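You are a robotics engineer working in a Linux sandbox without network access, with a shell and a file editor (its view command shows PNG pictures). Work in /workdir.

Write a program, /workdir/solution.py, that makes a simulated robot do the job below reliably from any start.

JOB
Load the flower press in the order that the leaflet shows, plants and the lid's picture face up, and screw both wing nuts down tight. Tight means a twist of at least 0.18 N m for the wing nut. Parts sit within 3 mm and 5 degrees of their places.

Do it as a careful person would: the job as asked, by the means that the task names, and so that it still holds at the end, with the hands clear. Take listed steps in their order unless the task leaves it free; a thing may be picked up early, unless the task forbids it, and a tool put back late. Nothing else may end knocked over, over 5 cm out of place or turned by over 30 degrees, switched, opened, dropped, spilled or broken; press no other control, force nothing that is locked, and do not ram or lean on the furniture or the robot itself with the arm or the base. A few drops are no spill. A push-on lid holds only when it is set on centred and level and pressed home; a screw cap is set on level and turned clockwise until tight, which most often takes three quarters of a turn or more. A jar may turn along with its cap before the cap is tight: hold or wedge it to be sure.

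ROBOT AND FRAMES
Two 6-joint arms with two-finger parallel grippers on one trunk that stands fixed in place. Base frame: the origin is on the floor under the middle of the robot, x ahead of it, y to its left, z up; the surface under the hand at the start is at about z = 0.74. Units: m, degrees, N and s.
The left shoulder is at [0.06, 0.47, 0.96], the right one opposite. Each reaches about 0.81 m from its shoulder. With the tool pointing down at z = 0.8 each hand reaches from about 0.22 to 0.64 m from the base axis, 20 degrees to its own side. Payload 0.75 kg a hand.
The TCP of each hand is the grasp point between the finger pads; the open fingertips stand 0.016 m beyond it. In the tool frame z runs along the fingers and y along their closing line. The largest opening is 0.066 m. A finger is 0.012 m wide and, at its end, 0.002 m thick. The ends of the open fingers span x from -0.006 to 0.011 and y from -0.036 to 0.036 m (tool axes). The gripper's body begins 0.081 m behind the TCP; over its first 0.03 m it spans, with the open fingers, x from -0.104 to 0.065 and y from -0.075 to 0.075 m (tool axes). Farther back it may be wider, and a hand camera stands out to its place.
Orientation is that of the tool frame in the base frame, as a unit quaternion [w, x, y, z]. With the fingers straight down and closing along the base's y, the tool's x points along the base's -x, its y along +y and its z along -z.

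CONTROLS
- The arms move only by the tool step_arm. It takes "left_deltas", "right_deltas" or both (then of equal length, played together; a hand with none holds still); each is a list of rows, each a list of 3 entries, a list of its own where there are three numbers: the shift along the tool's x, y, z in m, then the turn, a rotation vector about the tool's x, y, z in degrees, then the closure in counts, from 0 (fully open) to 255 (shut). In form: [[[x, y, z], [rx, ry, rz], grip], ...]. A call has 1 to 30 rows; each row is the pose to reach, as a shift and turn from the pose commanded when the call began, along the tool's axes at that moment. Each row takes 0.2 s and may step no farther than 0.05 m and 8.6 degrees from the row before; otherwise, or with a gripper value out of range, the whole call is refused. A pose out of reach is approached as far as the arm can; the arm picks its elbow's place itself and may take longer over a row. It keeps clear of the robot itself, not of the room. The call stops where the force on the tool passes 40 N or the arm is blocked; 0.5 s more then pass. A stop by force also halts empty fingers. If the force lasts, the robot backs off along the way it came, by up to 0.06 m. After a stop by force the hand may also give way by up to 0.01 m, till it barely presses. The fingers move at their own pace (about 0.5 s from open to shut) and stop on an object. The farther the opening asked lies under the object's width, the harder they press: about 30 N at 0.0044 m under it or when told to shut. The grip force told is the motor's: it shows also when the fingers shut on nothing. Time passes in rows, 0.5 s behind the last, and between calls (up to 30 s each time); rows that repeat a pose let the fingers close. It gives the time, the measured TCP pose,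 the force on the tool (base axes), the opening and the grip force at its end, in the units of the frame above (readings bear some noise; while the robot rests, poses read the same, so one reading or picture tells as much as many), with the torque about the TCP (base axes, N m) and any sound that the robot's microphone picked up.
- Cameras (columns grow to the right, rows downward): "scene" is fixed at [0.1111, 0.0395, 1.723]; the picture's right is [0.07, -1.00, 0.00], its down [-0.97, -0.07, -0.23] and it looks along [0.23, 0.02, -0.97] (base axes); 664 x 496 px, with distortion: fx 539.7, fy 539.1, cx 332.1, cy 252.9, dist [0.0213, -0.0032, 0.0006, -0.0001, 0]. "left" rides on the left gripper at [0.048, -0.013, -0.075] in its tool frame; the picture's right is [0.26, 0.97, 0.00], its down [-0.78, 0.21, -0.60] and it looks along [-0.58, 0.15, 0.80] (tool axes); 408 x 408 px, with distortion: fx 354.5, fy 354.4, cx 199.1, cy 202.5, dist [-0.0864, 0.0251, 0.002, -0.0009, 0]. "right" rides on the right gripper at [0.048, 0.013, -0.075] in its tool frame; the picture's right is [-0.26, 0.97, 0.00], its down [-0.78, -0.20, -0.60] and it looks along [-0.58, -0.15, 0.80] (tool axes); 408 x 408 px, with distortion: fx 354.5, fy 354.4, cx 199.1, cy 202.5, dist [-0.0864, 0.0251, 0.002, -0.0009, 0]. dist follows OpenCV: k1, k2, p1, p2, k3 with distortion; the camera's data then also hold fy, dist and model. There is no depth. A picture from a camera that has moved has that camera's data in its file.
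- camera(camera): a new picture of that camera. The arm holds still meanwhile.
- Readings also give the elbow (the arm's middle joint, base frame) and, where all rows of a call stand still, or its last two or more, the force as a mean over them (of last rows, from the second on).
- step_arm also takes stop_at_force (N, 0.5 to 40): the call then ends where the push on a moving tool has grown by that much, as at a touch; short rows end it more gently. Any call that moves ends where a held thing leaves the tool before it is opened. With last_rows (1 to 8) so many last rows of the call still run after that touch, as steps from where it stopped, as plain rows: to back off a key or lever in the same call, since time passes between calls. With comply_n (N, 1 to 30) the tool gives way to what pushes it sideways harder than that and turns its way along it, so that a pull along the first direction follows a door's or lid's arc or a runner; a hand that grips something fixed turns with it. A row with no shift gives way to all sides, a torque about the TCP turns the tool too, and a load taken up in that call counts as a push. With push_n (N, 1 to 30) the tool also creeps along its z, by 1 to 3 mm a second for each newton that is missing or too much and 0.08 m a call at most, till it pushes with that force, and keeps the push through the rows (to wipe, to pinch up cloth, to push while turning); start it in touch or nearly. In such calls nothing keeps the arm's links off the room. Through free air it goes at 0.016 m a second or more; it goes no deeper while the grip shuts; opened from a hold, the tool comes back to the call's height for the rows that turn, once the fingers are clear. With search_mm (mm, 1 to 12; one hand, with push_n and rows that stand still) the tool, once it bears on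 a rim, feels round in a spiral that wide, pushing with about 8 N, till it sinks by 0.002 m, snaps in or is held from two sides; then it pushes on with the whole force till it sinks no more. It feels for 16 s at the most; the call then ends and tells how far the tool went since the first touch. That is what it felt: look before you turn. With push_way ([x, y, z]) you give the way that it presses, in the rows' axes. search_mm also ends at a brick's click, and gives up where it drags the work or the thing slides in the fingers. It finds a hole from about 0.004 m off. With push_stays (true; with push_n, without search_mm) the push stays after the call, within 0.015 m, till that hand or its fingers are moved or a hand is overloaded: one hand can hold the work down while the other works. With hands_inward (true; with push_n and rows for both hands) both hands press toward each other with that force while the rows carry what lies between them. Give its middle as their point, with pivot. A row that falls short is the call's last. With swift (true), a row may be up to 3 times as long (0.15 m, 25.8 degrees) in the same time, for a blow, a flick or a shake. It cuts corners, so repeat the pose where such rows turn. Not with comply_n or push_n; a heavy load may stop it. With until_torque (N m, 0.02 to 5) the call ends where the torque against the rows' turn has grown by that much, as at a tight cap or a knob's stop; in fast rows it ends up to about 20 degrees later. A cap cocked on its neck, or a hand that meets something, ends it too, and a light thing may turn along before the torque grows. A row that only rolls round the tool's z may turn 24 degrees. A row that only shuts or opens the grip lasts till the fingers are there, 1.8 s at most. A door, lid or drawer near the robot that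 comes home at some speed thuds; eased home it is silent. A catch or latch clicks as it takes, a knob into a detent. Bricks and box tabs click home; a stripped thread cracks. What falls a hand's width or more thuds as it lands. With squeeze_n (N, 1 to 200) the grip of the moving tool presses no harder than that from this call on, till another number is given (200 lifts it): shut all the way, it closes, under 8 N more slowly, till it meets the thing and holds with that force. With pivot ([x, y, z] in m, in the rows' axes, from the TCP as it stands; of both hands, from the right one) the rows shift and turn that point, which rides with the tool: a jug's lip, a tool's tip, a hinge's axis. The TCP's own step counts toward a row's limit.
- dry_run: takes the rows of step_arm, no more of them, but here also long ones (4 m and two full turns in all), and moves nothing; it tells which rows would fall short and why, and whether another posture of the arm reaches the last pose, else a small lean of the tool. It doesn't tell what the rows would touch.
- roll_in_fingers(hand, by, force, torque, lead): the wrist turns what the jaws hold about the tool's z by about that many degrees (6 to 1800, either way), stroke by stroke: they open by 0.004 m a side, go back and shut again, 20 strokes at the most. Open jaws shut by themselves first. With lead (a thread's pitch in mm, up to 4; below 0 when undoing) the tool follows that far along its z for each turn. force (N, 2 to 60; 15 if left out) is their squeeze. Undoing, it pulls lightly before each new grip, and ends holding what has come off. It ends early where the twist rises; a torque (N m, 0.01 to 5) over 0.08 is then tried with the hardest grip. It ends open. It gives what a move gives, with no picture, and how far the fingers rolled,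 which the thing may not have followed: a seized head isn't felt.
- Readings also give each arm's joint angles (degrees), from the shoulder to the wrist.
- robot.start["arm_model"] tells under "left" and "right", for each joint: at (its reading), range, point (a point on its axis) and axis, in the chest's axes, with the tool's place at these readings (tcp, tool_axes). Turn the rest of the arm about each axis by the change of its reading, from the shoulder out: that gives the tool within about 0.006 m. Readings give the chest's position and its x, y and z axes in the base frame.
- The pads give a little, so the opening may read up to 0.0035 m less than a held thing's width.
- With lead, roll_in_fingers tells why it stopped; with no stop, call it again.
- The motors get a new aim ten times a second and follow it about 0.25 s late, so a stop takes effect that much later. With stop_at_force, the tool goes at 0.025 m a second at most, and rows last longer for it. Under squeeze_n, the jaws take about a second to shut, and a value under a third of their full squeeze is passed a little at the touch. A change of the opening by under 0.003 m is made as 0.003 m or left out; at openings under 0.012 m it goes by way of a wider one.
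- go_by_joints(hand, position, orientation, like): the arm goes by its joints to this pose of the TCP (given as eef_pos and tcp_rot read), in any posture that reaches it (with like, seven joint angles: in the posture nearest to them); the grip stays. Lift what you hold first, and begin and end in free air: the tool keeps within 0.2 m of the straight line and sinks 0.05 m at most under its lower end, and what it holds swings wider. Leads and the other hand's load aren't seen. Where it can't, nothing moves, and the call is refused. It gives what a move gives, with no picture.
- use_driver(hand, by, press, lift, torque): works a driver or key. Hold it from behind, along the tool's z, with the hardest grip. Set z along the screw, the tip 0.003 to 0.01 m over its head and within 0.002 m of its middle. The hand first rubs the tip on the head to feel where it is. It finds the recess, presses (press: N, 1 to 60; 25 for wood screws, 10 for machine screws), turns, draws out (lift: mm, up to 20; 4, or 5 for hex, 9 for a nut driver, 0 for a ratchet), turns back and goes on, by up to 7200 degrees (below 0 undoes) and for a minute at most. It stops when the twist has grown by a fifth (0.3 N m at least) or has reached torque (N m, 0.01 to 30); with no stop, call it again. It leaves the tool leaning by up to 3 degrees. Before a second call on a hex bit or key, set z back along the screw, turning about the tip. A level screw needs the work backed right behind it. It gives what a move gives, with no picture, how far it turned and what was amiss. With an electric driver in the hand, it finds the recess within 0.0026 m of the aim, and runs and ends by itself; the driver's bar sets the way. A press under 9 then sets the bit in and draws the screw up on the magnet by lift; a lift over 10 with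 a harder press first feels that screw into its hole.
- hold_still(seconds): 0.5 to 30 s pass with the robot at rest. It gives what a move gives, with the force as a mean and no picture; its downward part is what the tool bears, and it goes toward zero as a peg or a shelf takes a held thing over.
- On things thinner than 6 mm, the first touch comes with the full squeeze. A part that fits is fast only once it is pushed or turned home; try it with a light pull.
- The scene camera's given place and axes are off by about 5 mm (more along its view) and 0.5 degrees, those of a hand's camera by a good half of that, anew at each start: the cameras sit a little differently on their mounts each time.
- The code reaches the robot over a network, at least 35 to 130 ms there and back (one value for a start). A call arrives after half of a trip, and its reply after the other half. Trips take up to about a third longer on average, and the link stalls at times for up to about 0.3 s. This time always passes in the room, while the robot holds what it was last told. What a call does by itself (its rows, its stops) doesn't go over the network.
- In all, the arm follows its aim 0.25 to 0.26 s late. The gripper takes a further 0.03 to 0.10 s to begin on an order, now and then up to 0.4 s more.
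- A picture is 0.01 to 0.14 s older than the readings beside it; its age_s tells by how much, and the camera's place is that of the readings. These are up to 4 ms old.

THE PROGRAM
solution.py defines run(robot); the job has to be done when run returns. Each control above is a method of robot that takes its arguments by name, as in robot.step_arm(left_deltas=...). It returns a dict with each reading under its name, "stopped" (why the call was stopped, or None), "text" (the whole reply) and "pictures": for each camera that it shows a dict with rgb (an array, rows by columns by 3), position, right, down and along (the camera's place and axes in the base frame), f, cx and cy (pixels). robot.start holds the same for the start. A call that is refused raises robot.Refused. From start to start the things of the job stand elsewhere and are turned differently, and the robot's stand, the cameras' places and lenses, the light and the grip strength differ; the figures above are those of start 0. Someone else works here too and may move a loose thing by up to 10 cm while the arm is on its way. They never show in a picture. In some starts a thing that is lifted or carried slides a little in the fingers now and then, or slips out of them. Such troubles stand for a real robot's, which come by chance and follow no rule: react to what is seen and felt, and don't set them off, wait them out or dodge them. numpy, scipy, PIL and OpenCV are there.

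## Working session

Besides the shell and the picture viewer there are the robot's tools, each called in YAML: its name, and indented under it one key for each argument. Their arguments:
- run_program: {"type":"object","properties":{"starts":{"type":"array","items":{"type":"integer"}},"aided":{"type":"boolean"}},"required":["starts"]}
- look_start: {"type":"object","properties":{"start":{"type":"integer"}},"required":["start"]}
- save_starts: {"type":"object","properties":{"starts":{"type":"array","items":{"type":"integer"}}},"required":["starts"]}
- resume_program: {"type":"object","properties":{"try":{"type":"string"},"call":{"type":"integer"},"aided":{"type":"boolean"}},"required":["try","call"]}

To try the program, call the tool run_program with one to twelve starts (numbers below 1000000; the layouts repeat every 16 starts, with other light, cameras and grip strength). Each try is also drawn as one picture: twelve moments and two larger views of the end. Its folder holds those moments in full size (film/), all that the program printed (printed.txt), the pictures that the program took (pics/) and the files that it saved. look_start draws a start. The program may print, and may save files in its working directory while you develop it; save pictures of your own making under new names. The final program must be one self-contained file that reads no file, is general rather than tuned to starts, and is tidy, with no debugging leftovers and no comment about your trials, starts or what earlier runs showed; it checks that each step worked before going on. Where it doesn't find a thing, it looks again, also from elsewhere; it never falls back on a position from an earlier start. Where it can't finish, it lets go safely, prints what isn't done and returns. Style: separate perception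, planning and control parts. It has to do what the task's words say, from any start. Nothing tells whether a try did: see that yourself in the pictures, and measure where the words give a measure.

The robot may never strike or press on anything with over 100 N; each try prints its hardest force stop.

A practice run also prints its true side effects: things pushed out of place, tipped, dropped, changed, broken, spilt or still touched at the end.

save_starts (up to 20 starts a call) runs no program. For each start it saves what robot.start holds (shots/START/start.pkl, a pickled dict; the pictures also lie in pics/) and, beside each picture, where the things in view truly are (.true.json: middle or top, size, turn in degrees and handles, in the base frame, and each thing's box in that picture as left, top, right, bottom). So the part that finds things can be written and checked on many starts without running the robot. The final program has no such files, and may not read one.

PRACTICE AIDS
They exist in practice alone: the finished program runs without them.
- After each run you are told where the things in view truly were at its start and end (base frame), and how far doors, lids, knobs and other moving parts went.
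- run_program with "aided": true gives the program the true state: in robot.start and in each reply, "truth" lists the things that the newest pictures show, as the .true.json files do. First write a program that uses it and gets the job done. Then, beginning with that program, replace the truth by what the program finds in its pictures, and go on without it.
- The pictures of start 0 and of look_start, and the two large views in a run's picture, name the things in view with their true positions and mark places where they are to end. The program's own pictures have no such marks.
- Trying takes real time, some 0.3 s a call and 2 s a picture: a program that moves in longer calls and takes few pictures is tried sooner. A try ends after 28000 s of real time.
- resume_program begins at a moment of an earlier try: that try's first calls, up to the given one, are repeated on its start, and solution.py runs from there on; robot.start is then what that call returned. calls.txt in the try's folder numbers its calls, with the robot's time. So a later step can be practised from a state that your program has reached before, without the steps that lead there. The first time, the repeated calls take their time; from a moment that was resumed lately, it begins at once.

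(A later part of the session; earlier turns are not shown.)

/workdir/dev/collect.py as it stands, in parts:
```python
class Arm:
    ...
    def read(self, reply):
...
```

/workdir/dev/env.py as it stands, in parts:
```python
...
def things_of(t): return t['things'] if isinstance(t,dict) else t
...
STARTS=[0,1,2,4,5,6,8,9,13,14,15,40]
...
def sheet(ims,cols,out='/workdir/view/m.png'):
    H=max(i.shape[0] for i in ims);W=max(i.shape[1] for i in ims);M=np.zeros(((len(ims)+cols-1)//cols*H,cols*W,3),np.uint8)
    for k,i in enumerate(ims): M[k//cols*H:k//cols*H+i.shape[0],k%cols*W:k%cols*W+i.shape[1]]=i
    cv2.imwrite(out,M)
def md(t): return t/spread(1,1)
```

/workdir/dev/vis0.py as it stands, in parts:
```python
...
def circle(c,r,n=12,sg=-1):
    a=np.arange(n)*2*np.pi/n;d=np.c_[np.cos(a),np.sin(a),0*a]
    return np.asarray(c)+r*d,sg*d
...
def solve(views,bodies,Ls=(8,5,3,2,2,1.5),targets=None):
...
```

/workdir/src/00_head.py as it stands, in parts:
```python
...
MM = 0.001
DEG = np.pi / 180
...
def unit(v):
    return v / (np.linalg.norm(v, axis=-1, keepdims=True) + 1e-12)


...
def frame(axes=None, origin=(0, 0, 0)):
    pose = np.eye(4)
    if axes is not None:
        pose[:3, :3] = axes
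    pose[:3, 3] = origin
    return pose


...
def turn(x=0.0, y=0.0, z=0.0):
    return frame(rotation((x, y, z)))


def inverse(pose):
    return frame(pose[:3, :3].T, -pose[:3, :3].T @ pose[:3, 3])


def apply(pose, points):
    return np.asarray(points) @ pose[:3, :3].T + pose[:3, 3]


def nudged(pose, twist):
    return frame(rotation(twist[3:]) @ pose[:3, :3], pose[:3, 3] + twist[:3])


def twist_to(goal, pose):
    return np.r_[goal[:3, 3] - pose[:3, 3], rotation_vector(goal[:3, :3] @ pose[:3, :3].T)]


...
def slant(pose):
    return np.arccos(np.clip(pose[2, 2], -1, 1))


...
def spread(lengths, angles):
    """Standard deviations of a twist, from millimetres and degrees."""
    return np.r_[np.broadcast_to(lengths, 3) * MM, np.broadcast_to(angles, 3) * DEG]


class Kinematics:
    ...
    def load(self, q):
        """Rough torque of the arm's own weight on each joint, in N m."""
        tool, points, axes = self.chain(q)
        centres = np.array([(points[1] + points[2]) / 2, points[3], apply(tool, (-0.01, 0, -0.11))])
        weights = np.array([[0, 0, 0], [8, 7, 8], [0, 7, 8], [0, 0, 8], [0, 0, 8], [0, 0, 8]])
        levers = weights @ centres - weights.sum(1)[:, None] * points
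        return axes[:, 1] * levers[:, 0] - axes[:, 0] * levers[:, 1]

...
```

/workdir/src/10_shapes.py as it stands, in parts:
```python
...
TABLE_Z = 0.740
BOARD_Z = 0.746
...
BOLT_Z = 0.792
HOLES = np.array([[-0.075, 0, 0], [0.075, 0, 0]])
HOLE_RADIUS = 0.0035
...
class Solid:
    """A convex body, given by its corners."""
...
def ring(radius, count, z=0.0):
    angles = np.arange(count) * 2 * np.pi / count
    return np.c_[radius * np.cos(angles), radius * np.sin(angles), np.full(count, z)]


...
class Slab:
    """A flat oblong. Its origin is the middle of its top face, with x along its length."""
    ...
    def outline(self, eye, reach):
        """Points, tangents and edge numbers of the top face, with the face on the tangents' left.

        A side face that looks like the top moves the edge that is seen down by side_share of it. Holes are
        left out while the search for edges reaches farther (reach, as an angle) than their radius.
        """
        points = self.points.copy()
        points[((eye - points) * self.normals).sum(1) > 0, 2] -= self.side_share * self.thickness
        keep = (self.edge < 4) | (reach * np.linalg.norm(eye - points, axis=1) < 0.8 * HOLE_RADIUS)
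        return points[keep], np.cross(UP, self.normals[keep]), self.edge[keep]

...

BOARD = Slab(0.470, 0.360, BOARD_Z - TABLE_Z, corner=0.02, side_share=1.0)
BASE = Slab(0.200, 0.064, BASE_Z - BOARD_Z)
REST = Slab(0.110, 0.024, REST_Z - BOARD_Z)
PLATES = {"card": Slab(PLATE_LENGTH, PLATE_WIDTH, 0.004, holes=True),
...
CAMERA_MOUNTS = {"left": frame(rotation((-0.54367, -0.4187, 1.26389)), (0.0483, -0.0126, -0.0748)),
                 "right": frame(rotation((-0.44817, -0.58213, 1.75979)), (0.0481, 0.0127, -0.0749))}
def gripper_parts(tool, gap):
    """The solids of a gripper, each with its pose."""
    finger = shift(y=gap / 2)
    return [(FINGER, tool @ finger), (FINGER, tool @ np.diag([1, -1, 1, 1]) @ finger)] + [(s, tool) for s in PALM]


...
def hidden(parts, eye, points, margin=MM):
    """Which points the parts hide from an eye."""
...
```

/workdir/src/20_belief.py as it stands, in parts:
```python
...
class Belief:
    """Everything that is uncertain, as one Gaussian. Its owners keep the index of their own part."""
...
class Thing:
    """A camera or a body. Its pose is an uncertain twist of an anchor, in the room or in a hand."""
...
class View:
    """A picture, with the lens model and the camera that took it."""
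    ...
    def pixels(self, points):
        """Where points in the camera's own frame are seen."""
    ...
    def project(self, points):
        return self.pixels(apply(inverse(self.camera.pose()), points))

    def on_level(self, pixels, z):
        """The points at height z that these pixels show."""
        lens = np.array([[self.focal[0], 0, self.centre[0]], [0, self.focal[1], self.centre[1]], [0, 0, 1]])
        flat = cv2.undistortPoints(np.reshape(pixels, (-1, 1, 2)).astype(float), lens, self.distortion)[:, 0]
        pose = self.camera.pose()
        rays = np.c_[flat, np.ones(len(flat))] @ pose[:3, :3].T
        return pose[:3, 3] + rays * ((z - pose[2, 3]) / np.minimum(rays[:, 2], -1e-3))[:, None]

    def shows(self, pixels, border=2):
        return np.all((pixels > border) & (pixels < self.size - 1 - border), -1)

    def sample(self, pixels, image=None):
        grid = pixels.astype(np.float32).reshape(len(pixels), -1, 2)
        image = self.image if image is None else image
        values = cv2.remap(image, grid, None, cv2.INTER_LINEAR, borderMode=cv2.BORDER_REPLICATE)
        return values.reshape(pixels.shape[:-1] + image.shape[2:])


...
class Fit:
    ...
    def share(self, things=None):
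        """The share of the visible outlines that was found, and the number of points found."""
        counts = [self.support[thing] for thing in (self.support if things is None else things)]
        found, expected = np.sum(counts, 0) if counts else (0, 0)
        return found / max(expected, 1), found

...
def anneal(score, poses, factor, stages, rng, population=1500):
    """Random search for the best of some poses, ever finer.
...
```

```bash
cd /workdir/src; python3 - <<'E'
s=open('10_shapes.py').read()
s=s.replace("[[-0.075, 0, 0], [0.075, 0, 0]]","[[-0.076, 0, 0], [0.076, 0, 0]]").replace("REST = Slab(0.110, 0.024,","REST = Slab(0.120, 0.028,").replace("BASE = Slab(0.200, 0.064,","BASE = Slab(0.1994, 0.0634,")
s=s.replace("BOARD = Slab(0.470, 0.360, BOARD_Z - TABLE_Z, corner=0.02, side_share=1.0)","BOARD = Slab(0.4692, 0.3594, BOARD_Z - TABLE_Z, corner=0.02, side_share=None)")
s=s.replace('''        A side face that looks like the top moves the edge that is seen down by side_share of it. Holes are
        left out while the search for edges reaches farther (reach, as an angle) than their radius.
        """
        points = self.points.copy()
        points[((eye - points) * self.normals).sum(1) > 0, 2] -= self.side_share * self.thickness
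        keep = (self.edge < 4) | (reach * np.linalg.norm(eye - points, axis=1) < 0.8 * HOLE_RADIUS)
''','''        A thin side face moves the edge that is seen down by side_share of it; with None, such edges are left
        out. So are holes, while the search for edges reaches farther (reach, as an angle) than their radius.
        """
        points = self.points.copy()
        facing = ((eye - points) * self.normals).sum(1) > 0
        keep = (self.edge < 4) | (reach * np.linalg.norm(eye - points, axis=1) < 0.8 * HOLE_RADIUS)
        if self.side_share is None:
            keep &= ~facing
        else:
            points[facing, 2] -= self.side_share * self.thickness
''')
open('10_shapes.py','w').write(s)
E
cd ../dev; (python3 p1.py 0 1 2 4 5 6 > /tmp/a.txt &  python3 p1.py 8 9 13 14 15 40 > /tmp/b.txt; wait); python3 p2.py | grep -E "hole|base|card"
cat > p3.py <<'E'
from env import *
ims=[]
def crop(v,X,r,sc,pts=None):
    u=v.project(np.array([X]))[0];x,y=np.round(u).astype(int)
    if not v.shows(u,r): return None
    im=cv2.resize((255*(v.image[y-r:y+r,x-r:x+r,::-1]/255)**.6).astype(np.uint8),None,fx=sc,fy=sc,interpolation=cv2.INTER_CUBIC)
    if pts is not None:
        for q in v.project(pts): cv2.circle(im,tuple(np.round(((q-[x-r,y-r]+.5)*sc-.5)*16).astype(int)),14,(255,255,0),-1,cv2.LINE_AA,4)
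    return im
for s in (2,9,6,14):
    n=0
    for l,cam,sh,T in pickle.load(open(f'/tmp/V{s}.pkl','rb')):
        v=View(l['pic'],Thing(Belief(),cam))
        if l['tag']=='nut':
            for t in things_of(l['truth']):
                if t['name']=='wing nut' and np.linalg.norm(t['centre']-cam[:3,3])<.175 and n<4:
                    im=crop(v,t['centre'],56,2.7)
                    if im is not None: ims.append(im);n+=1
ims=ims[:12]
for s in (2,9,6,14,1,15):
    n=0
    for l,cam,sh,T in pickle.load(open(f'/tmp/V{s}.pkl','rb')):
        v=View(l['pic'],Thing(Belief(),cam))
        for h in HOLES:
            X=apply(T[0][1],h+[0,0,.017])
            if l['cam']!='scene' and np.linalg.norm(X-cam[:3,3])<.2 and n<1 and not hidden(gripper_parts(cam@inverse(CAMERA_MOUNTS[l['cam']]),.066),cam[:3,3],X[None],.01)[0]:
                im=crop(v,X,38,4,apply(T[0][1],h+np.r_[ring(.0025,10),ring(.0025,10,.034)]))
                if im is not None: ims.append(im);n+=1
sheet(ims,6)
E
python3 p3.py
```

```text
('base', 0, np.False_) 86 mm,px,scale [-0.09 -0.06  0.62] mad [0.14 0.09]
('base', 0, np.True_) 110 mm,px,scale [0.02 0.02 1.22] mad [0.08 0.11]
('base', 1, np.False_) 131 mm,px,scale [-0.01 -0.01  1.03] mad [0.06 0.06]
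('base', 1, np.True_) 94 mm,px,scale [0.01 0.01 1.31] mad [0.05 0.07]
('card', 0, np.False_) 182 mm,px,scale [0.07 0.06 0.87] mad [0.12 0.1 ]
('card', 0, np.True_) 98 mm,px,scale [0.14 0.11 0.93] mad [0.13 0.1 ]
('card', 1, np.False_) 225 mm,px,scale [0.06 0.07 1.08] mad [0.08 0.08]
('card', 1, np.True_) 187 mm,px,scale [0.14 0.15 1.04] mad [0.09 0.09]
hole card 185 out,y,r,toward eye,dist [-0.01  0.06  0.06 -0.09  0.29] [0.06 0.06 0.13 0.06 0.06] near [-0.06  0.03  0.18 -0.08  0.18]
hole lid 44 out,y,r,toward eye,dist [ 0.14  0.11  0.08 -0.41  0.31] [0.28 0.2  0.16 0.18 0.05] near [ 0.13  0.06  0.3  -0.25  0.19]
hole pansy 11 out,y,r,toward eye,dist [ 0.47 -0.07  0.33 -0.53  0.37] [0.27 0.1  0.18 0.25 0.02] near [-0.46 -0.07  0.45 -0.37  0.19]
hole fern 52 out,y,r,toward eye,dist [-0.03  0.02  0.31 -0.19  0.27] [0.15 0.05 0.15 0.16 0.04] near [-0.59  0.03  0.48 -0.65  0.19]
```

View /workdir/view/m.png

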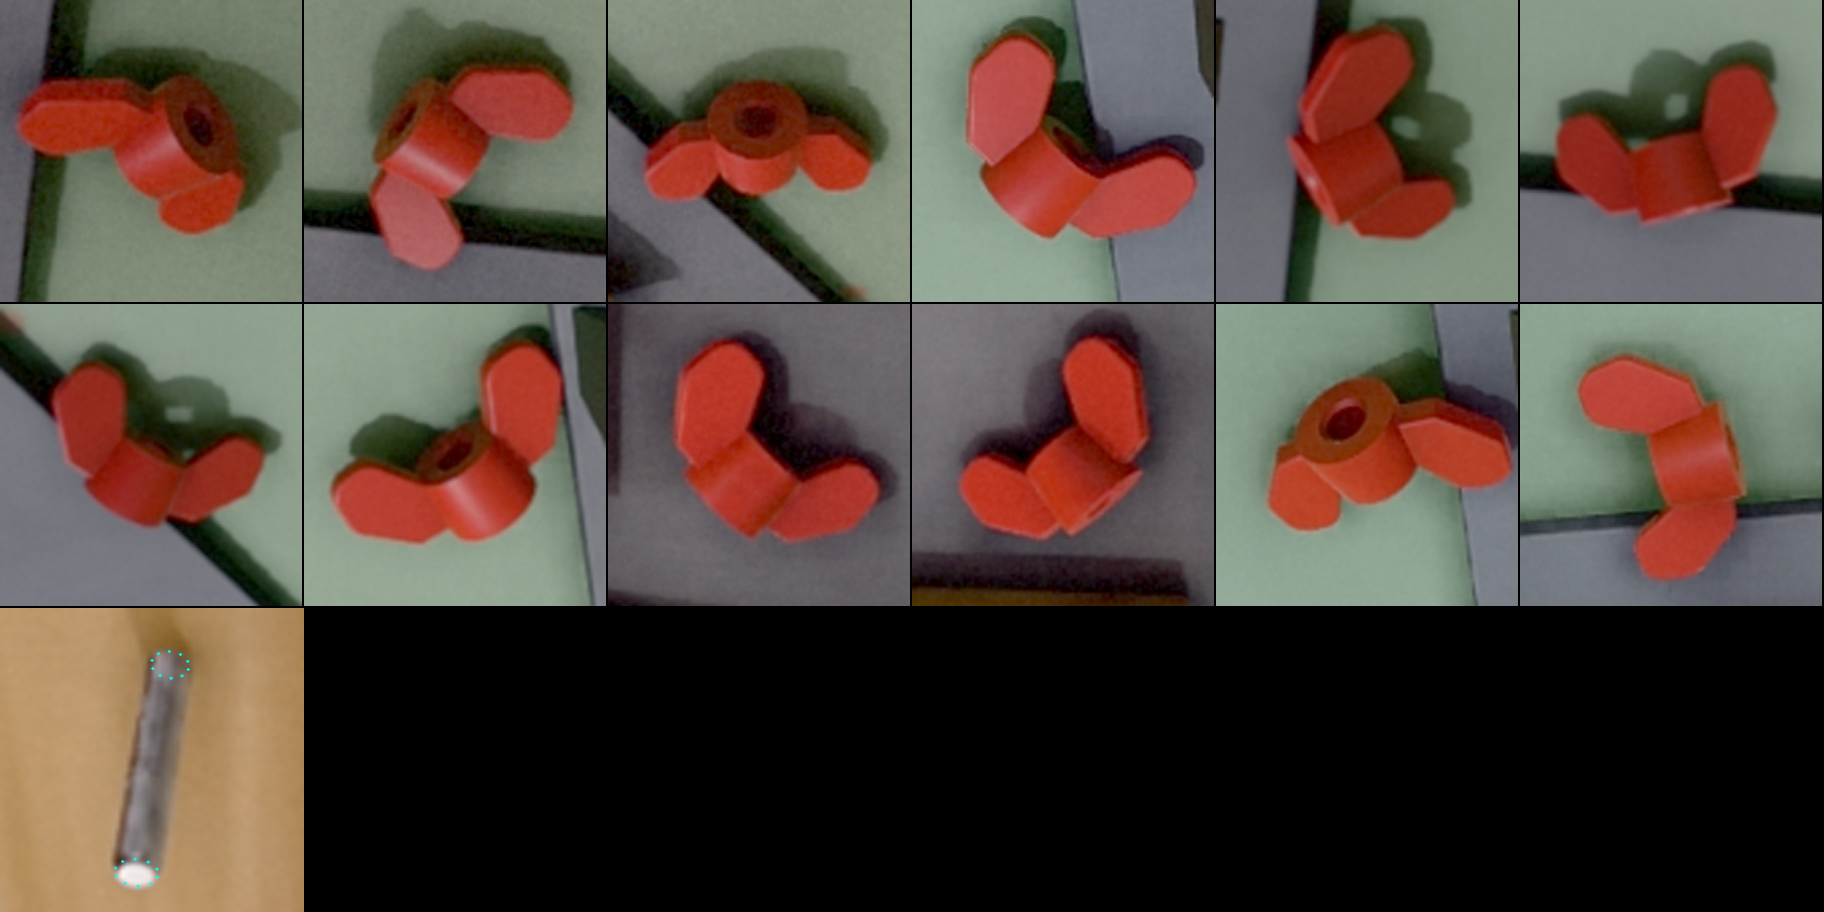

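```bash
cd /workdir/src; python3 - <<'E'
s=open('10_shapes.py').read()
s=s.replace('''BOARD = Slab(''','''def redness(colours):
    """From 0 to 1: how surely colours belong to a wing nut."""
    red, green, blue = np.moveaxis(colours, -1, 0)
    return np.clip(((red - np.maximum(green, blue) - 0.6 * np.abs(green - blue)) / (red + green + 25) - 0.1) / 0.3, 0, 1)


class WingNut:
    """A wing nut. Its origin is the middle of its underside, with z along the bore and x along the wings."""

    HUB = (8.0, 6.8, 12.5)  # radius at the foot and at the top, and height (mm)
    WING = [(6.5, 2.5), (10, 3), (17, 9.5), (20, 15.5), (19, 19.5), (15.5, 21), (11, 19.5), (6, 12)]
    WING_THICKNESS = 3.5

    def __init__(self):
        foot, top, height = np.array(self.HUB) * MM
        wing = np.array([(x, y * self.WING_THICKNESS / 2, z) for x, z in self.WING for y in (-1, 1)]) * MM
        self.solids = [Solid(np.r_[ring(foot, 20), ring(top, 20, height)]), Solid(wing), Solid(wing * [-1, 1, 1])]
        self.corners = np.vstack([solid.corners for solid in self.solids])
        self.border = np.array([solid.corners.mean(0) for solid in self.solids])
        self.middle = np.array([0, 0, 0.010])

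    def outline(self, eye, reach):
        """Points, tangents and part numbers of the silhouette."""
        sight = unit(self.middle - eye)
        across = unit(np.cross(sight, np.eye(3)[np.abs(sight).argmin()]))
        points, tangents, edge = [], [], []
        for number, solid in enumerate(self.solids):
            rays = solid.corners - eye
            flat = rays @ np.c_[across, np.cross(across, sight)] / (rays @ sight)[:, None]
            loop = solid.corners[ConvexHull(flat).vertices]
            runs = np.roll(loop, -1, 0) - loop
            ends = np.cumsum(np.linalg.norm(runs, axis=1))
            marks = np.arange(0.5 * MM, ends[-1], 1.2 * MM)
            run = np.searchsorted(ends, marks)
            rim = loop[run] + runs[run] + unit(runs[run]) * (marks - ends[run])[:, None]
            free = ~hidden([(other, np.eye(4)) for other in self.solids if other is not solid], eye,
                           2 * rim - eye, 0.6 * MM)
            points.append(rim[free])
            tangents.append(unit(runs[run])[free])
            edge.append(np.full(free.sum(), number))
        return np.vstack(points), np.vstack(tangents), np.concatenate(edge)

    @staticmethod
    def contrast(profiles, inside):
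        """Edge strength: the fall of redness."""
        level = redness(profiles)
        return 60 * (level[:, :-2] - level[:, 2:]), 1.0


NUT = WingNut()
BOARD = Slab(''',1)
open('10_shapes.py','w').write(s)
E
cat > 30_find.py <<'E'


# ======================================================================================================
# Perception II: finding things anywhere in a picture
# ======================================================================================================

def frozen(view):
    """The view with its camera fixed where it is now believed to be."""
    still = View.__new__(View)
    still.__dict__.update(view.__dict__, camera=Thing(view.camera.belief, view.camera.pose()))
    return still


class Silhouette:
    """The red patch around a spot of one view, to be compared with nut poses."""

    SIZE = 72

    def __init__(self, view, spot, screens):
        self.view, camera = view, view.camera.pose()
        self.to_camera = inverse(camera)
        depth = apply(self.to_camera, spot)[2]
        self.step = view.focal[0] * 0.080 / depth / self.SIZE
        self.corner = view.project(spot) - self.step * (self.SIZE - 1) / 2
        grid = self.corner + self.step * np.dstack(np.meshgrid(np.arange(self.SIZE), np.arange(self.SIZE)))
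        behind = view.on_level(grid, spot[2])
        self.clear = (view.shows(grid) & ~hidden(screens, camera[:3, 3], behind).reshape(grid.shape[:2])) * 1.0
        self.red = redness(view.sample(grid)) * self.clear

    def overlap(self, pose):
        """Intersection and union of the patch and a nut at this pose."""
        mask = np.zeros(self.red.shape, np.uint8)
        for solid in NUT.solids:
            corners = (self.view.pixels(apply(self.to_camera @ pose, solid.corners)) - self.corner) / self.step
            cv2.fillConvexPoly(mask, cv2.convexHull((corners * 16).astype(np.int32)), 1, shift=4)
        common = (mask * self.red).sum()
        return common, (mask * self.clear).sum() + self.red.sum() - common


def nut_match(patches, pose):
    common, union = np.sum([patch.overlap(pose) for patch in patches], 0)
    return common / (union + 1)


def search_nut(patches, spot, rng):
    """The pose of a nut near a spot that best explains its red patches, and how well it does."""
    attitudes = [(0, 0), (180, 0), (118, 0), (96, 11), (96, -11), (60, 0), (140, 0)]
    poses = np.array([frame(origin=spot) @ turn(z=yaw * DEG) @ turn(x=tilt * DEG) @ turn(z=roll * DEG)
                      for tilt, roll in attitudes for yaw in range(0, 360, 15)])
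    centred = frame(origin=-NUT.middle)

    def score(candidates, _):
        return np.array([nut_match(patches, pose @ centred) for pose in candidates])

    stages = ((0, 20, 1.0), (0, 15, 0.7), (0, 10, 0.5), (0, 6, 0.3), (0, 4, 0.2), (0, 1, 0))
    pose, match = anneal(score, poses, np.diag(spread(2, 9)), stages, rng, population=240)
    return pose @ centred, match
E
cd ../dev; cat > p4.py <<'E'
from env import *
rng=np.random.default_rng(0);OUT=[];ims=[]
for s in STARTS:
    V=pickle.load(open(f'/tmp/V{s}.pkl','rb'));B=Belief()
    for t in things_of(V[0][0]['truth']):
        if t['name']!='wing nut': continue
        spot=np.array(t['centre'])+[0,0,.001];P=[]
        for l,cam,sh,T in V:
            if l['tag']=='nut' and np.linalg.norm(spot-cam[:3,3])<.22:
                v=View(l['pic'],Thing(B,cam));v.scr=gripper_parts(cam@inverse(CAMERA_MOUNTS[l['cam']]),.066);v.n=sh[1];P.append(Silhouette(v,spot,v.scr))
        if len(P)<2: continue
        t0=time.time();pose,m=search_nut(P[:2],spot,rng);t0=time.time()-t0
        nut=Thing(B,pose,spread(2,8),shape=NUT);sh=[]
        for p in P:
            p.view.camera=Thing(B,p.view.camera.pose(),spread(.4,.1))
            f=Fit(p.view,[nut],lambda:[(None,x) for x in p.view.scr],(5,3,2,2));f.keep();sh.append(f.share()[0])
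        N=nut.pose();print(s,len(P),'match %.2f %.2f'%(m,nut_match(P,N)),'%.1fs'%t0,'tilt %.0f truth %d'%(slant(N)/DEG,t['tilt']),'roll %.0f'%(np.arcsin(N[2,0])/DEG),'dpos',(apply(N,[0,0,.0105])-t['centre'])/MM,'low %.1f'%(apply(N,NUT.corners)[:,2].min()*1000),'search err',md(twist_to(pose,N)).round(0),np.array(sh))
        OUT.append((N,[(p.view.camera.pose(),p.view.image.astype(np.uint8),p.view.scr,p.view.n,l['pic']) for p in P]))
pickle.dump(OUT,open('/tmp/nuts.pkl','wb'))
E
python3 p4.py
```

```text
0 5 match 0.76 0.74 0.4s tilt 95 truth 96 roll -7 dpos [-0.52  0.54  1.11] low 747.2 search err [-0.  1. -0.  0. -2.  2.] [0.46 0.48 0.44 0.32 0.57]
0 4 match 0.83 0.82 0.4s tilt 114 truth 118 roll -1 dpos [-0.64  0.51  0.44] low 746.4 search err [-0. -0. -0.  3. -3. -0.] [0.46 0.34 0.52 0.46]
1 5 match 0.86 0.82 0.4s tilt 92 truth 96 roll 7 dpos [ 0.19 -0.42  0.16] low 739.7 search err [ 0.  0.  1.  1. -6.  0.] [0.62 0.5  0.59 0.39 0.58]
1 4 match 0.91 0.89 0.4s tilt 96 truth 96 roll -8 dpos [0.29 0.96 0.5 ] low 746.6 search err [ 1.  0. -1.  0. -1. -1.] [0.58 0.37 0.61 0.55]
2 5 match 0.88 0.86 0.4s tilt 93 truth 96 roll -14 dpos [ 0.46 -0.66 -0.61] low 739.0 search err [-1. -0.  1.  4. -2.  3.] [0.67 0.63 0.67 0.52 0.63]
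2 5 match 0.90 0.88 0.4s tilt 95 truth 96 roll -8 dpos [-0.17  0.86  0.62] low 740.7 search err [-0. -1.  0. -0. -5. -3.] [0.65 0.62 0.56 0.55 0.66]
4 5 match 0.90 0.85 0.4s tilt 98 truth 96 roll 11 dpos [ 0.11 -0.41  0.01] low 746.0 search err [-0. -0. -1. -0. -4.  3.] [0.56 0.58 0.55 0.55 0.65]
4 5 match 0.91 0.91 0.4s tilt 114 truth 118 roll -1 dpos [0.04 0.62 0.42] low 746.4 search err [-0. -0.  1. -1. -0. -0.] [0.42 0.29 0.59 0.41 0.46]
5 5 match 0.90 0.88 0.4s tilt 113 truth 118 roll -3 dpos [-0.38  1.09  0.8 ] low 746.8 search err [ 0. -1. -1.  3. -1.  2.] [0.53 0.58 0.53 0.57 0.63]
5 5 match 0.90 0.87 0.4s tilt 93 truth 96 roll 15 dpos [ 0.76  0.55 -0.55] low 739.1 search err [-0.  0.  0. -2. -1. -0.] [0.71 0.6  0.63 0.61 0.71]
6 5 match 0.86 0.84 0.4s tilt 127 truth 118 roll 1 dpos [-0.11  0.77  1.35] low 746.2 search err [ 0.  0. -1.  5.  2.  4.] [0.41 0.32 0.25 0.44 0.42]
6 5 match 0.90 0.88 0.4s tilt 94 truth 96 roll 14 dpos [ 0.92  1.17 -0.08] low 739.7 search err [-1.  1.  2. -4.  5. -2.] [0.73 0.59 0.68 0.45 0.65]
8 5 match 0.91 0.90 0.4s tilt 114 truth 118 roll -1 dpos [-1.29 -0.95 -0.09] low 745.9 search err [-1.  0.  0. -0. -1.  1.] [0.48 0.51 0.45 0.46 0.62]
8 5 match 0.89 0.88 0.4s tilt 97 truth 96 roll -7 dpos [ 1.37 -0.27  0.69] low 740.8 search err [ 0.  0.  0.  0. -1.  1.] [0.61 0.47 0.54 0.46 0.67]
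9 5 match 0.89 0.85 0.4s tilt 126 truth 123 roll 5 dpos [ 0.16  0.11 -0.36] low 738.8 search err [-0. -0.  0.  1.  1.  2.] [0.56 0.52 0.45 0.5  0.5 ]
9 5 match 0.90 0.88 0.4s tilt 101 truth 96 roll 10 dpos [0.48 1.16 1.15] low 741.2 search err [ 0.  0.  0. -0. -3.  0.] [0.65 0.59 0.44 0.54 0.63]
13 5 match 0.88 0.85 0.4s tilt 102 truth 96 roll 14 dpos [ 0.56 -0.09  0.21] low 739.1 search err [-1. -0. -0.  4. -1. -2.] [0.62 0.63 0.49 0.63 0.6 ]
13 5 match 0.89 0.87 0.4s tilt 95 truth 96 roll -11 dpos [ 0.6   0.37 -0.25] low 739.8 search err [-0. -1.  0.  2. -2.  2.] [0.71 0.66 0.54 0.72 0.67]
14 5 match 0.90 0.88 0.3s tilt 133 truth 132 roll -14 dpos [ 0.55 -0.73 -0.38] low 739.5 search err [ 0. -0.  0. -1.  2.  2.] [0.61 0.54 0.51 0.54 0.57]
14 5 match 0.92 0.90 0.3s tilt 118 truth 118 roll 1 dpos [0.45 0.14 0.27] low 746.3 search err [-1. -0.  1.  1. -1.  2.] [0.63 0.42 0.63 0.59 0.53]
15 5 match 0.88 0.86 0.3s tilt 97 truth 96 roll 12 dpos [ 0.05 -0.6   0.27] low 740.3 search err [ 1.  1.  0. -1. -5.  1.] [0.61 0.44 0.61 0.42 0.55]
40 5 match 0.92 0.91 0.3s tilt 114 truth 118 roll -1 dpos [-0.83 -1.04 -0.64] low 745.3 search err [ 0. -0. -1.  1. -1.  2.] [0.46 0.54 0.52 0.5  0.65]
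40 5 match 0.89 0.88 0.4s tilt 97 truth 96 roll -6 dpos [ 1.07 -0.53  1.09] low 741.1 search err [ 0. -0.  1. -4. -4. -1.] [0.63 0.46 0.47 0.43 0.58]
```

```bash
cd /workdir/dev; cat > p5.py <<'E'
from env import *
from scipy.optimize import least_squares
D=pickle.load(open('/tmp/nuts.pkl','rb'))[1::2]+pickle.load(open('/tmp/nuts.pkl','rb'))[2:12:2];B=Belief();N=[]
for pose,views in D:
    W=[]
    for cam,img,scr,n,_ in views:
        pic=dict(_);pic['rgb']=img;v=View(pic,Thing(B,cam));c=v.project(apply(pose,NUT.middle));r=60
        g=c+np.dstack(np.meshgrid(np.arange(-r,r,.25),np.arange(-r,r,.25)))
        m=(cv2.GaussianBlur(redness(v.sample(g)),(0,0),2)>.5).astype(np.uint8)
        cs=cv2.findContours(m,cv2.RETR_EXTERNAL,cv2.CHAIN_APPROX_NONE)[0]
        if not cs: continue
        u=max(cs,key=len)[::12,0]*.25-r+c
        ok=v.shows(u,3)&~hidden(scr,cam[:3,3],v.on_level(u,.75),.003)
        if ok.mean()>.9: W.append((v,inverse(cam),u[ok]))
    if len(W)>=3: N.append([pose,W,np.zeros(6+2*len(W))])
p=np.r_[WingNut.HUB,WingNut.WING_THICKNESS,np.ravel(WingNut.WING)].astype(float);p0=p.copy()
def parts(p):
    w=np.array([(x,y*p[3]/2,z) for x,z in p[4:].reshape(-1,2) for y in(-1,1)])*MM
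    return [np.r_[ring(p[0]*MM,20),ring(p[1]*MM,20,p[2]*MM)],w,w*[-1,1,1]]
def res(P,n,x):
    T=nudged(n[0],x[:6]*spread(1,1));R=[]
    for i,(v,ic,u) in enumerate(n[1]):
        d=[]
        for c in P:
            q=v.pixels(apply(ic@T,c))+x[6+2*i:8+2*i];h=q[cv2.convexHull(q.astype(np.float32),returnPoints=False)[:,0]]
            e=unit(np.roll(h,-1,0)-h);nn=np.c_[e[:,1],-e[:,0]];d.append((u@nn.T-(nn*h).sum(1)).max(1))
        R.append(np.min(d,0))
    return np.r_[np.concatenate(R),x[6:]*1.5]
def jac(f,x,r): return np.array([(f(x+1e-3*e)-r)/1e-3 for e in np.eye(len(x))]).T
for it in range(12):
    H=np.eye(len(p))*2;g=2*(p-p0);st=[];P=parts(p);PP=[parts(p+1e-3*e) for e in np.eye(len(p))];allr=[]
    for n in N:
        r=res(P,n,n[2]);Jx=jac(lambda x:res(P,n,x),n[2],r);Jp=np.array([(res(Q,n,n[2])-r)/1e-3 for Q in PP]).T;w=1/(1+(r/.7)**2);allr.append(r)
        A=np.linalg.inv(Jx.T@(Jx*w[:,None]));Bm=Jx.T@(Jp*w[:,None]);c=Jx.T@(w*r);H+=Jp.T@(Jp*w[:,None])-Bm.T@A@Bm;g+=Jp.T@(w*r)-Bm.T@A@c;st.append((A,Bm,c))
    dp=-np.linalg.solve(H+np.eye(len(p))*20,g);p=p+dp
    for n,(A,Bm,c) in zip(N,st): n[2]=n[2]-A@(c+Bm@dp)
    if it%4==3: print(np.median(abs(np.concatenate(allr))).round(3),p[:4],p[4:].reshape(-1,2).round(1).tolist())
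for n in N: T=nudged(n[0],n[2][:6]*spread(1,1));print('%.1f/%.1f/%.1f'%(slant(T)/DEG,np.arcsin(T[2,0])/DEG,apply(T,np.vstack(parts(p)))[:,2].min()*1000),end='  ')
E
time python3 p5.py
```

```text
0.439 [ 8.06  7.37 12.12  3.69] [[6.5, 2.4], [11.8, 2.4], [18.3, 9.0], [20.0, 14.3], [18.7, 19.3], [15.4, 21.0], [10.8, 20.2], [6.0, 12.0]]
0.371 [ 8.08  7.37 12.1   3.62] [[6.5, 2.1], [12.6, 2.7], [18.7, 9.8], [20.0, 13.8], [18.8, 19.3], [15.5, 21.0], [10.8, 20.3], [6.0, 12.0]]
0.355 [ 8.06  7.33 12.12  3.59] [[6.5, 2.0], [12.8, 2.8], [18.9, 10.3], [20.0, 13.7], [18.8, 19.2], [15.5, 21.0], [10.8, 20.3], [5.9, 12.0]]
112.6/-0.2/751.6  97.1/-11.4/747.0  96.0/-11.0/739.6  113.6/0.0/747.8  95.3/11.8/738.7  94.8/12.0/738.6  95.9/-10.7/740.2  98.7/9.9/738.6  95.3/-11.6/736.8  115.9/-0.7/745.9  114.5/-0.7/747.1  94.5/10.3/739.6  94.6/-11.6/738.5  93.6/11.7/747.2  113.3/-0.5/747.4  120.9/0.0/750.9  
real	0m9.328s
user	0m9.187s
sys	0m0.336s
```

```bash
cd /workdir/src; python3 - <<'E'
s=open('10_shapes.py').read()
s=s.replace("HUB = (8.0, 6.8, 12.5)","HUB = (8.0, 7.2, 12.1)").replace("[(6.5, 2.5), (10, 3), (17, 9.5), (20, 15.5), (19, 19.5), (15.5, 21), (11, 19.5), (6, 12)]","[(6.5, 2), (12.8, 2.8), (18.9, 10.3), (20, 14), (18.8, 19.2), (15.5, 21), (10.8, 20.3), (5.9, 12)]")
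open('10_shapes.py','w').write(s)
E
cd ../dev; python3 p4.py | cut -c1-150 | head -24; cat > p6.py <<'E'
from env import *
rows=[]
for s in (1,2,6,9,14,0):
    for l,cam,sh,T in pickle.load(open(f'/tmp/V{s}.pkl','rb')):
        if l['cam']=='scene' or (l['tag']=='over' and l['cam']=='right' and s in(2,9)):
            v=View(l['pic'],Thing(Belief(),cam));row=[];seen=set()
            for k,P in T:
                if k in seen or k in('board','rest'): continue
                seen.add(k);g=np.dstack(np.meshgrid(np.arange(-100,100,.6),-np.arange(-35,35,.6))+(np.zeros((117,334)),))*MM
                im=v.sample(v.project(apply(P,g)));row.append(im[:,:,::-1].astype(np.uint8))
                if k=='card': print(s,l['cam'],'board',np.median(v.sample(v.project(apply(T[0][1],g[:10]*[1,1,1]+[0,-.075,-.012]))).reshape(-1,3),0),end=' ')
                print(k,np.median(im[20:97,25:45].reshape(-1,3),0),end=' ')
            print();rows+=row
sheet(rows,5)
E
python3 p6.py
```

```text
0 5 match 0.79 0.78 0.4s tilt 97 truth 96 roll -9 dpos [-0.56  0.74  0.84] low 746.6 search err [ 0.  0. -1.  3. -2.  1.] [0.69 0.68 0.63 0.68 0.78]
0 4 match 0.86 0.86 0.3s tilt 112 truth 118 roll -1 dpos [-0.14  0.32  0.08] low 745.8 search err [ 1.  1. -2.  0.  0.  2.] [0.69 0.42 0.77 0.71]
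1 5 match 0.88 0.86 0.4s tilt 96 truth 96 roll 10 dpos [ 0.02 -0.06  0.85] low 740.6 search err [ 1. -0.  1.  8. -1.  0.] [0.89 0.74 0.89 0.83 0.74]
1 4 match 0.94 0.91 0.4s tilt 97 truth 96 roll -11 dpos [-0.3   0.77  1.  ] low 746.7 search err [ 0.  0. -1.  2.  3.  1.] [0.96 0.71 0.97 0.91]
2 5 match 0.90 0.88 0.4s tilt 94 truth 96 roll -12 dpos [-0.11 -0.37  0.48] low 740.2 search err [ 0. -0.  0.  2.  2.  0.] [0.92 0.81 0.87 0.81 0.8 ]
2 5 match 0.92 0.89 0.3s tilt 95 truth 96 roll -11 dpos [-0.38  0.68  0.99] low 740.7 search err [ 1.  1. -1. -2.  1.  0.] [0.98 0.91 0.88 0.97 0.88]
4 5 match 0.93 0.90 0.3s tilt 94 truth 96 roll 11 dpos [ 0.19 -0.11  0.32] low 746.0 search err [ 0.  0.  1.  1.  3. -0.] [0.78 0.89 0.83 0.74 1.  ]
4 5 match 0.95 0.93 0.4s tilt 114 truth 118 roll -1 dpos [0.12 0.55 0.55] low 746.3 search err [ 0.  0. -1. -0.  1. -0.] [0.85 0.51 0.98 0.86 0.79]
5 5 match 0.93 0.90 0.4s tilt 113 truth 118 roll -1 dpos [-0.03  0.87  0.17] low 745.9 search err [ 0. -0. -0.  2.  0.  0.] [0.78 0.88 0.76 0.84 0.91]
5 5 match 0.91 0.88 0.3s tilt 95 truth 96 roll 12 dpos [0.5  0.43 0.05] low 739.8 search err [ 1.  0.  0. -2.  5.  3.] [0.92 0.86 0.81 0.9  0.83]
6 5 match 0.91 0.88 0.4s tilt 116 truth 118 roll -1 dpos [-0.43  0.86  1.16] low 747.0 search err [ 0.  0.  0. -2. -3.  0.] [0.8  0.65 0.78 0.43 0.6 ]
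6 5 match 0.90 0.88 0.4s tilt 95 truth 96 roll 12 dpos [0.59 1.06 0.73] low 740.5 search err [ 1.  0.  0. -1.  7.  3.] [0.97 0.92 0.87 0.77 0.91]
8 5 match 0.93 0.92 0.4s tilt 114 truth 118 roll -1 dpos [-1.26 -0.51  0.46] low 746.2 search err [ 0.  0. -1. -0.  1. -2.] [0.87 0.87 0.9  0.82 0.93]
8 5 match 0.92 0.90 0.4s tilt 96 truth 96 roll -11 dpos [ 1.35 -0.29  0.77] low 740.5 search err [ 1.  1.  0. -4. -2. -1.] [0.92 0.78 0.84 0.94 0.87]
9 5 match 0.91 0.88 0.4s tilt 128 truth 123 roll -1 dpos [-0.49  0.14 -0.26] low 739.7 search err [-0. -1. -1.  2.  0. -2.] [0.68 0.67 0.66 0.81 0.65]
9 5 match 0.89 0.87 0.4s tilt 99 truth 96 roll 10 dpos [0.15 0.68 1.1 ] low 740.8 search err [ 0.  1. -1. -4. -0. -2.] [0.83 0.94 0.58 0.97 0.87]
13 5 match 0.87 0.85 0.4s tilt 95 truth 96 roll 13 dpos [ 0.22 -0.06 -0.36] low 739.4 search err [-1.  0.  0. -0.  2. -3.] [0.87 0.89 0.84 0.83 0.79]
13 5 match 0.88 0.86 0.3s tilt 96 truth 96 roll -12 dpos [0.23 0.16 0.29] low 740.0 search err [ 1.  1. -1.  0.  6.  2.] [0.94 0.95 0.71 0.92 0.89]
14 5 match 0.91 0.87 0.4s tilt 130 truth 132 roll -12 dpos [ 0.85 -0.75 -0.74] low 740.0 search err [ 1. -0.  0.  2.  6. -0.] [0.86 0.74 0.77 0.64 0.8
14 5 match 0.94 0.92 0.4s tilt 117 truth 118 roll 0 dpos [0.21 0.15 0.21] low 746.1 search err [ 1.  0. -0. -1.  2.  0.] [0.9  0.72 0.87 1.   0.79]
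15 5 match 0.90 0.87 0.4s tilt 98 truth 96 roll 12 dpos [-0.43 -0.    1.43] low 741.1 search err [ 1.  0. -1.  4. -1.  2.] [0.87 0.76 0.79 0.63 0.82]
40 5 match 0.94 0.92 0.4s tilt 114 truth 118 roll -1 dpos [-1.03 -0.59  0.08] low 745.9 search err [ 0. -1. -1.  1.  1.  2.] [0.88 0.9  0.96 0.85 0.94
40 5 match 0.93 0.91 0.4s tilt 95 truth 96 roll -10 dpos [ 1.19 -0.45  0.9 ] low 740.6 search err [-0.  0. -0. -2. -1. -3.] [0.95 0.83 0.89 0.93 0.85]
base [144.03 101.99  58.47] 1 scene board [53.97 53.2  60.42] card [133.19  91.    47.15] pansy [207.   191.88 182.82] fern [197.59 180.84 145.25] lid [ 95.61 137.04 113.96] 
base [136.4  101.41  64.27] 2 scene board [56.47 59.04 67.33] card [119.5   86.89  47.  ] pansy [193.6  190.36 187.79] fern [192.41 186.5  159.87] lid [ 98.97 139.92 122.54] 
base [122.92  91.96  52.  ] 2 right board [49.63 53.32 62.06] card [13.53 10.    5.73] pansy [171.29 169.81 167.88] fern [168.56 164.09 136.56] lid [ 74.7  122.03 105.41] 
base [130.88  94.75  52.5 ] 6 scene board [46.45 44.56 49.28] card [121.8   83.21  41.19] pansy [186.24 174.6  167.72] fern [179.1  166.16 135.18] lid [103.97 138.26 122.38] 
base [141.5  105.44  66.66] 9 scene board [60.89 63.38 71.95] card [121.38  88.46  50.86] pansy [198.95 194.87 192.38] fern [194.28 187.41 156.56] lid [110.   152.5  135.78] 
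base [138.27 100.58  57.76] 9 right board [58.72 60.83 68.91] card [15.44 13.84  9.75] pansy [187.75 181.06 176.81] fern [184.4  175.   143.61] lid [ 82.51 131.12 111.67] 
base [110.81  83.22  53.18] 14 scene board [36.38 42.82 55.16] card [55.17 39.76 27.45] pansy [163.42 164.97 168.56] fern [156.45 155.27 134.77] lid [109.  148.  145.2] 
base [134.93  93.4   51.17] 0 scene board [53.5  48.82 50.28] card [130.78  87.24  42.4 ] pansy [198.55 180.72 168.02] fern [ 95.47 130.47 106.52] lid [104.65 139.85 116.14] 
```

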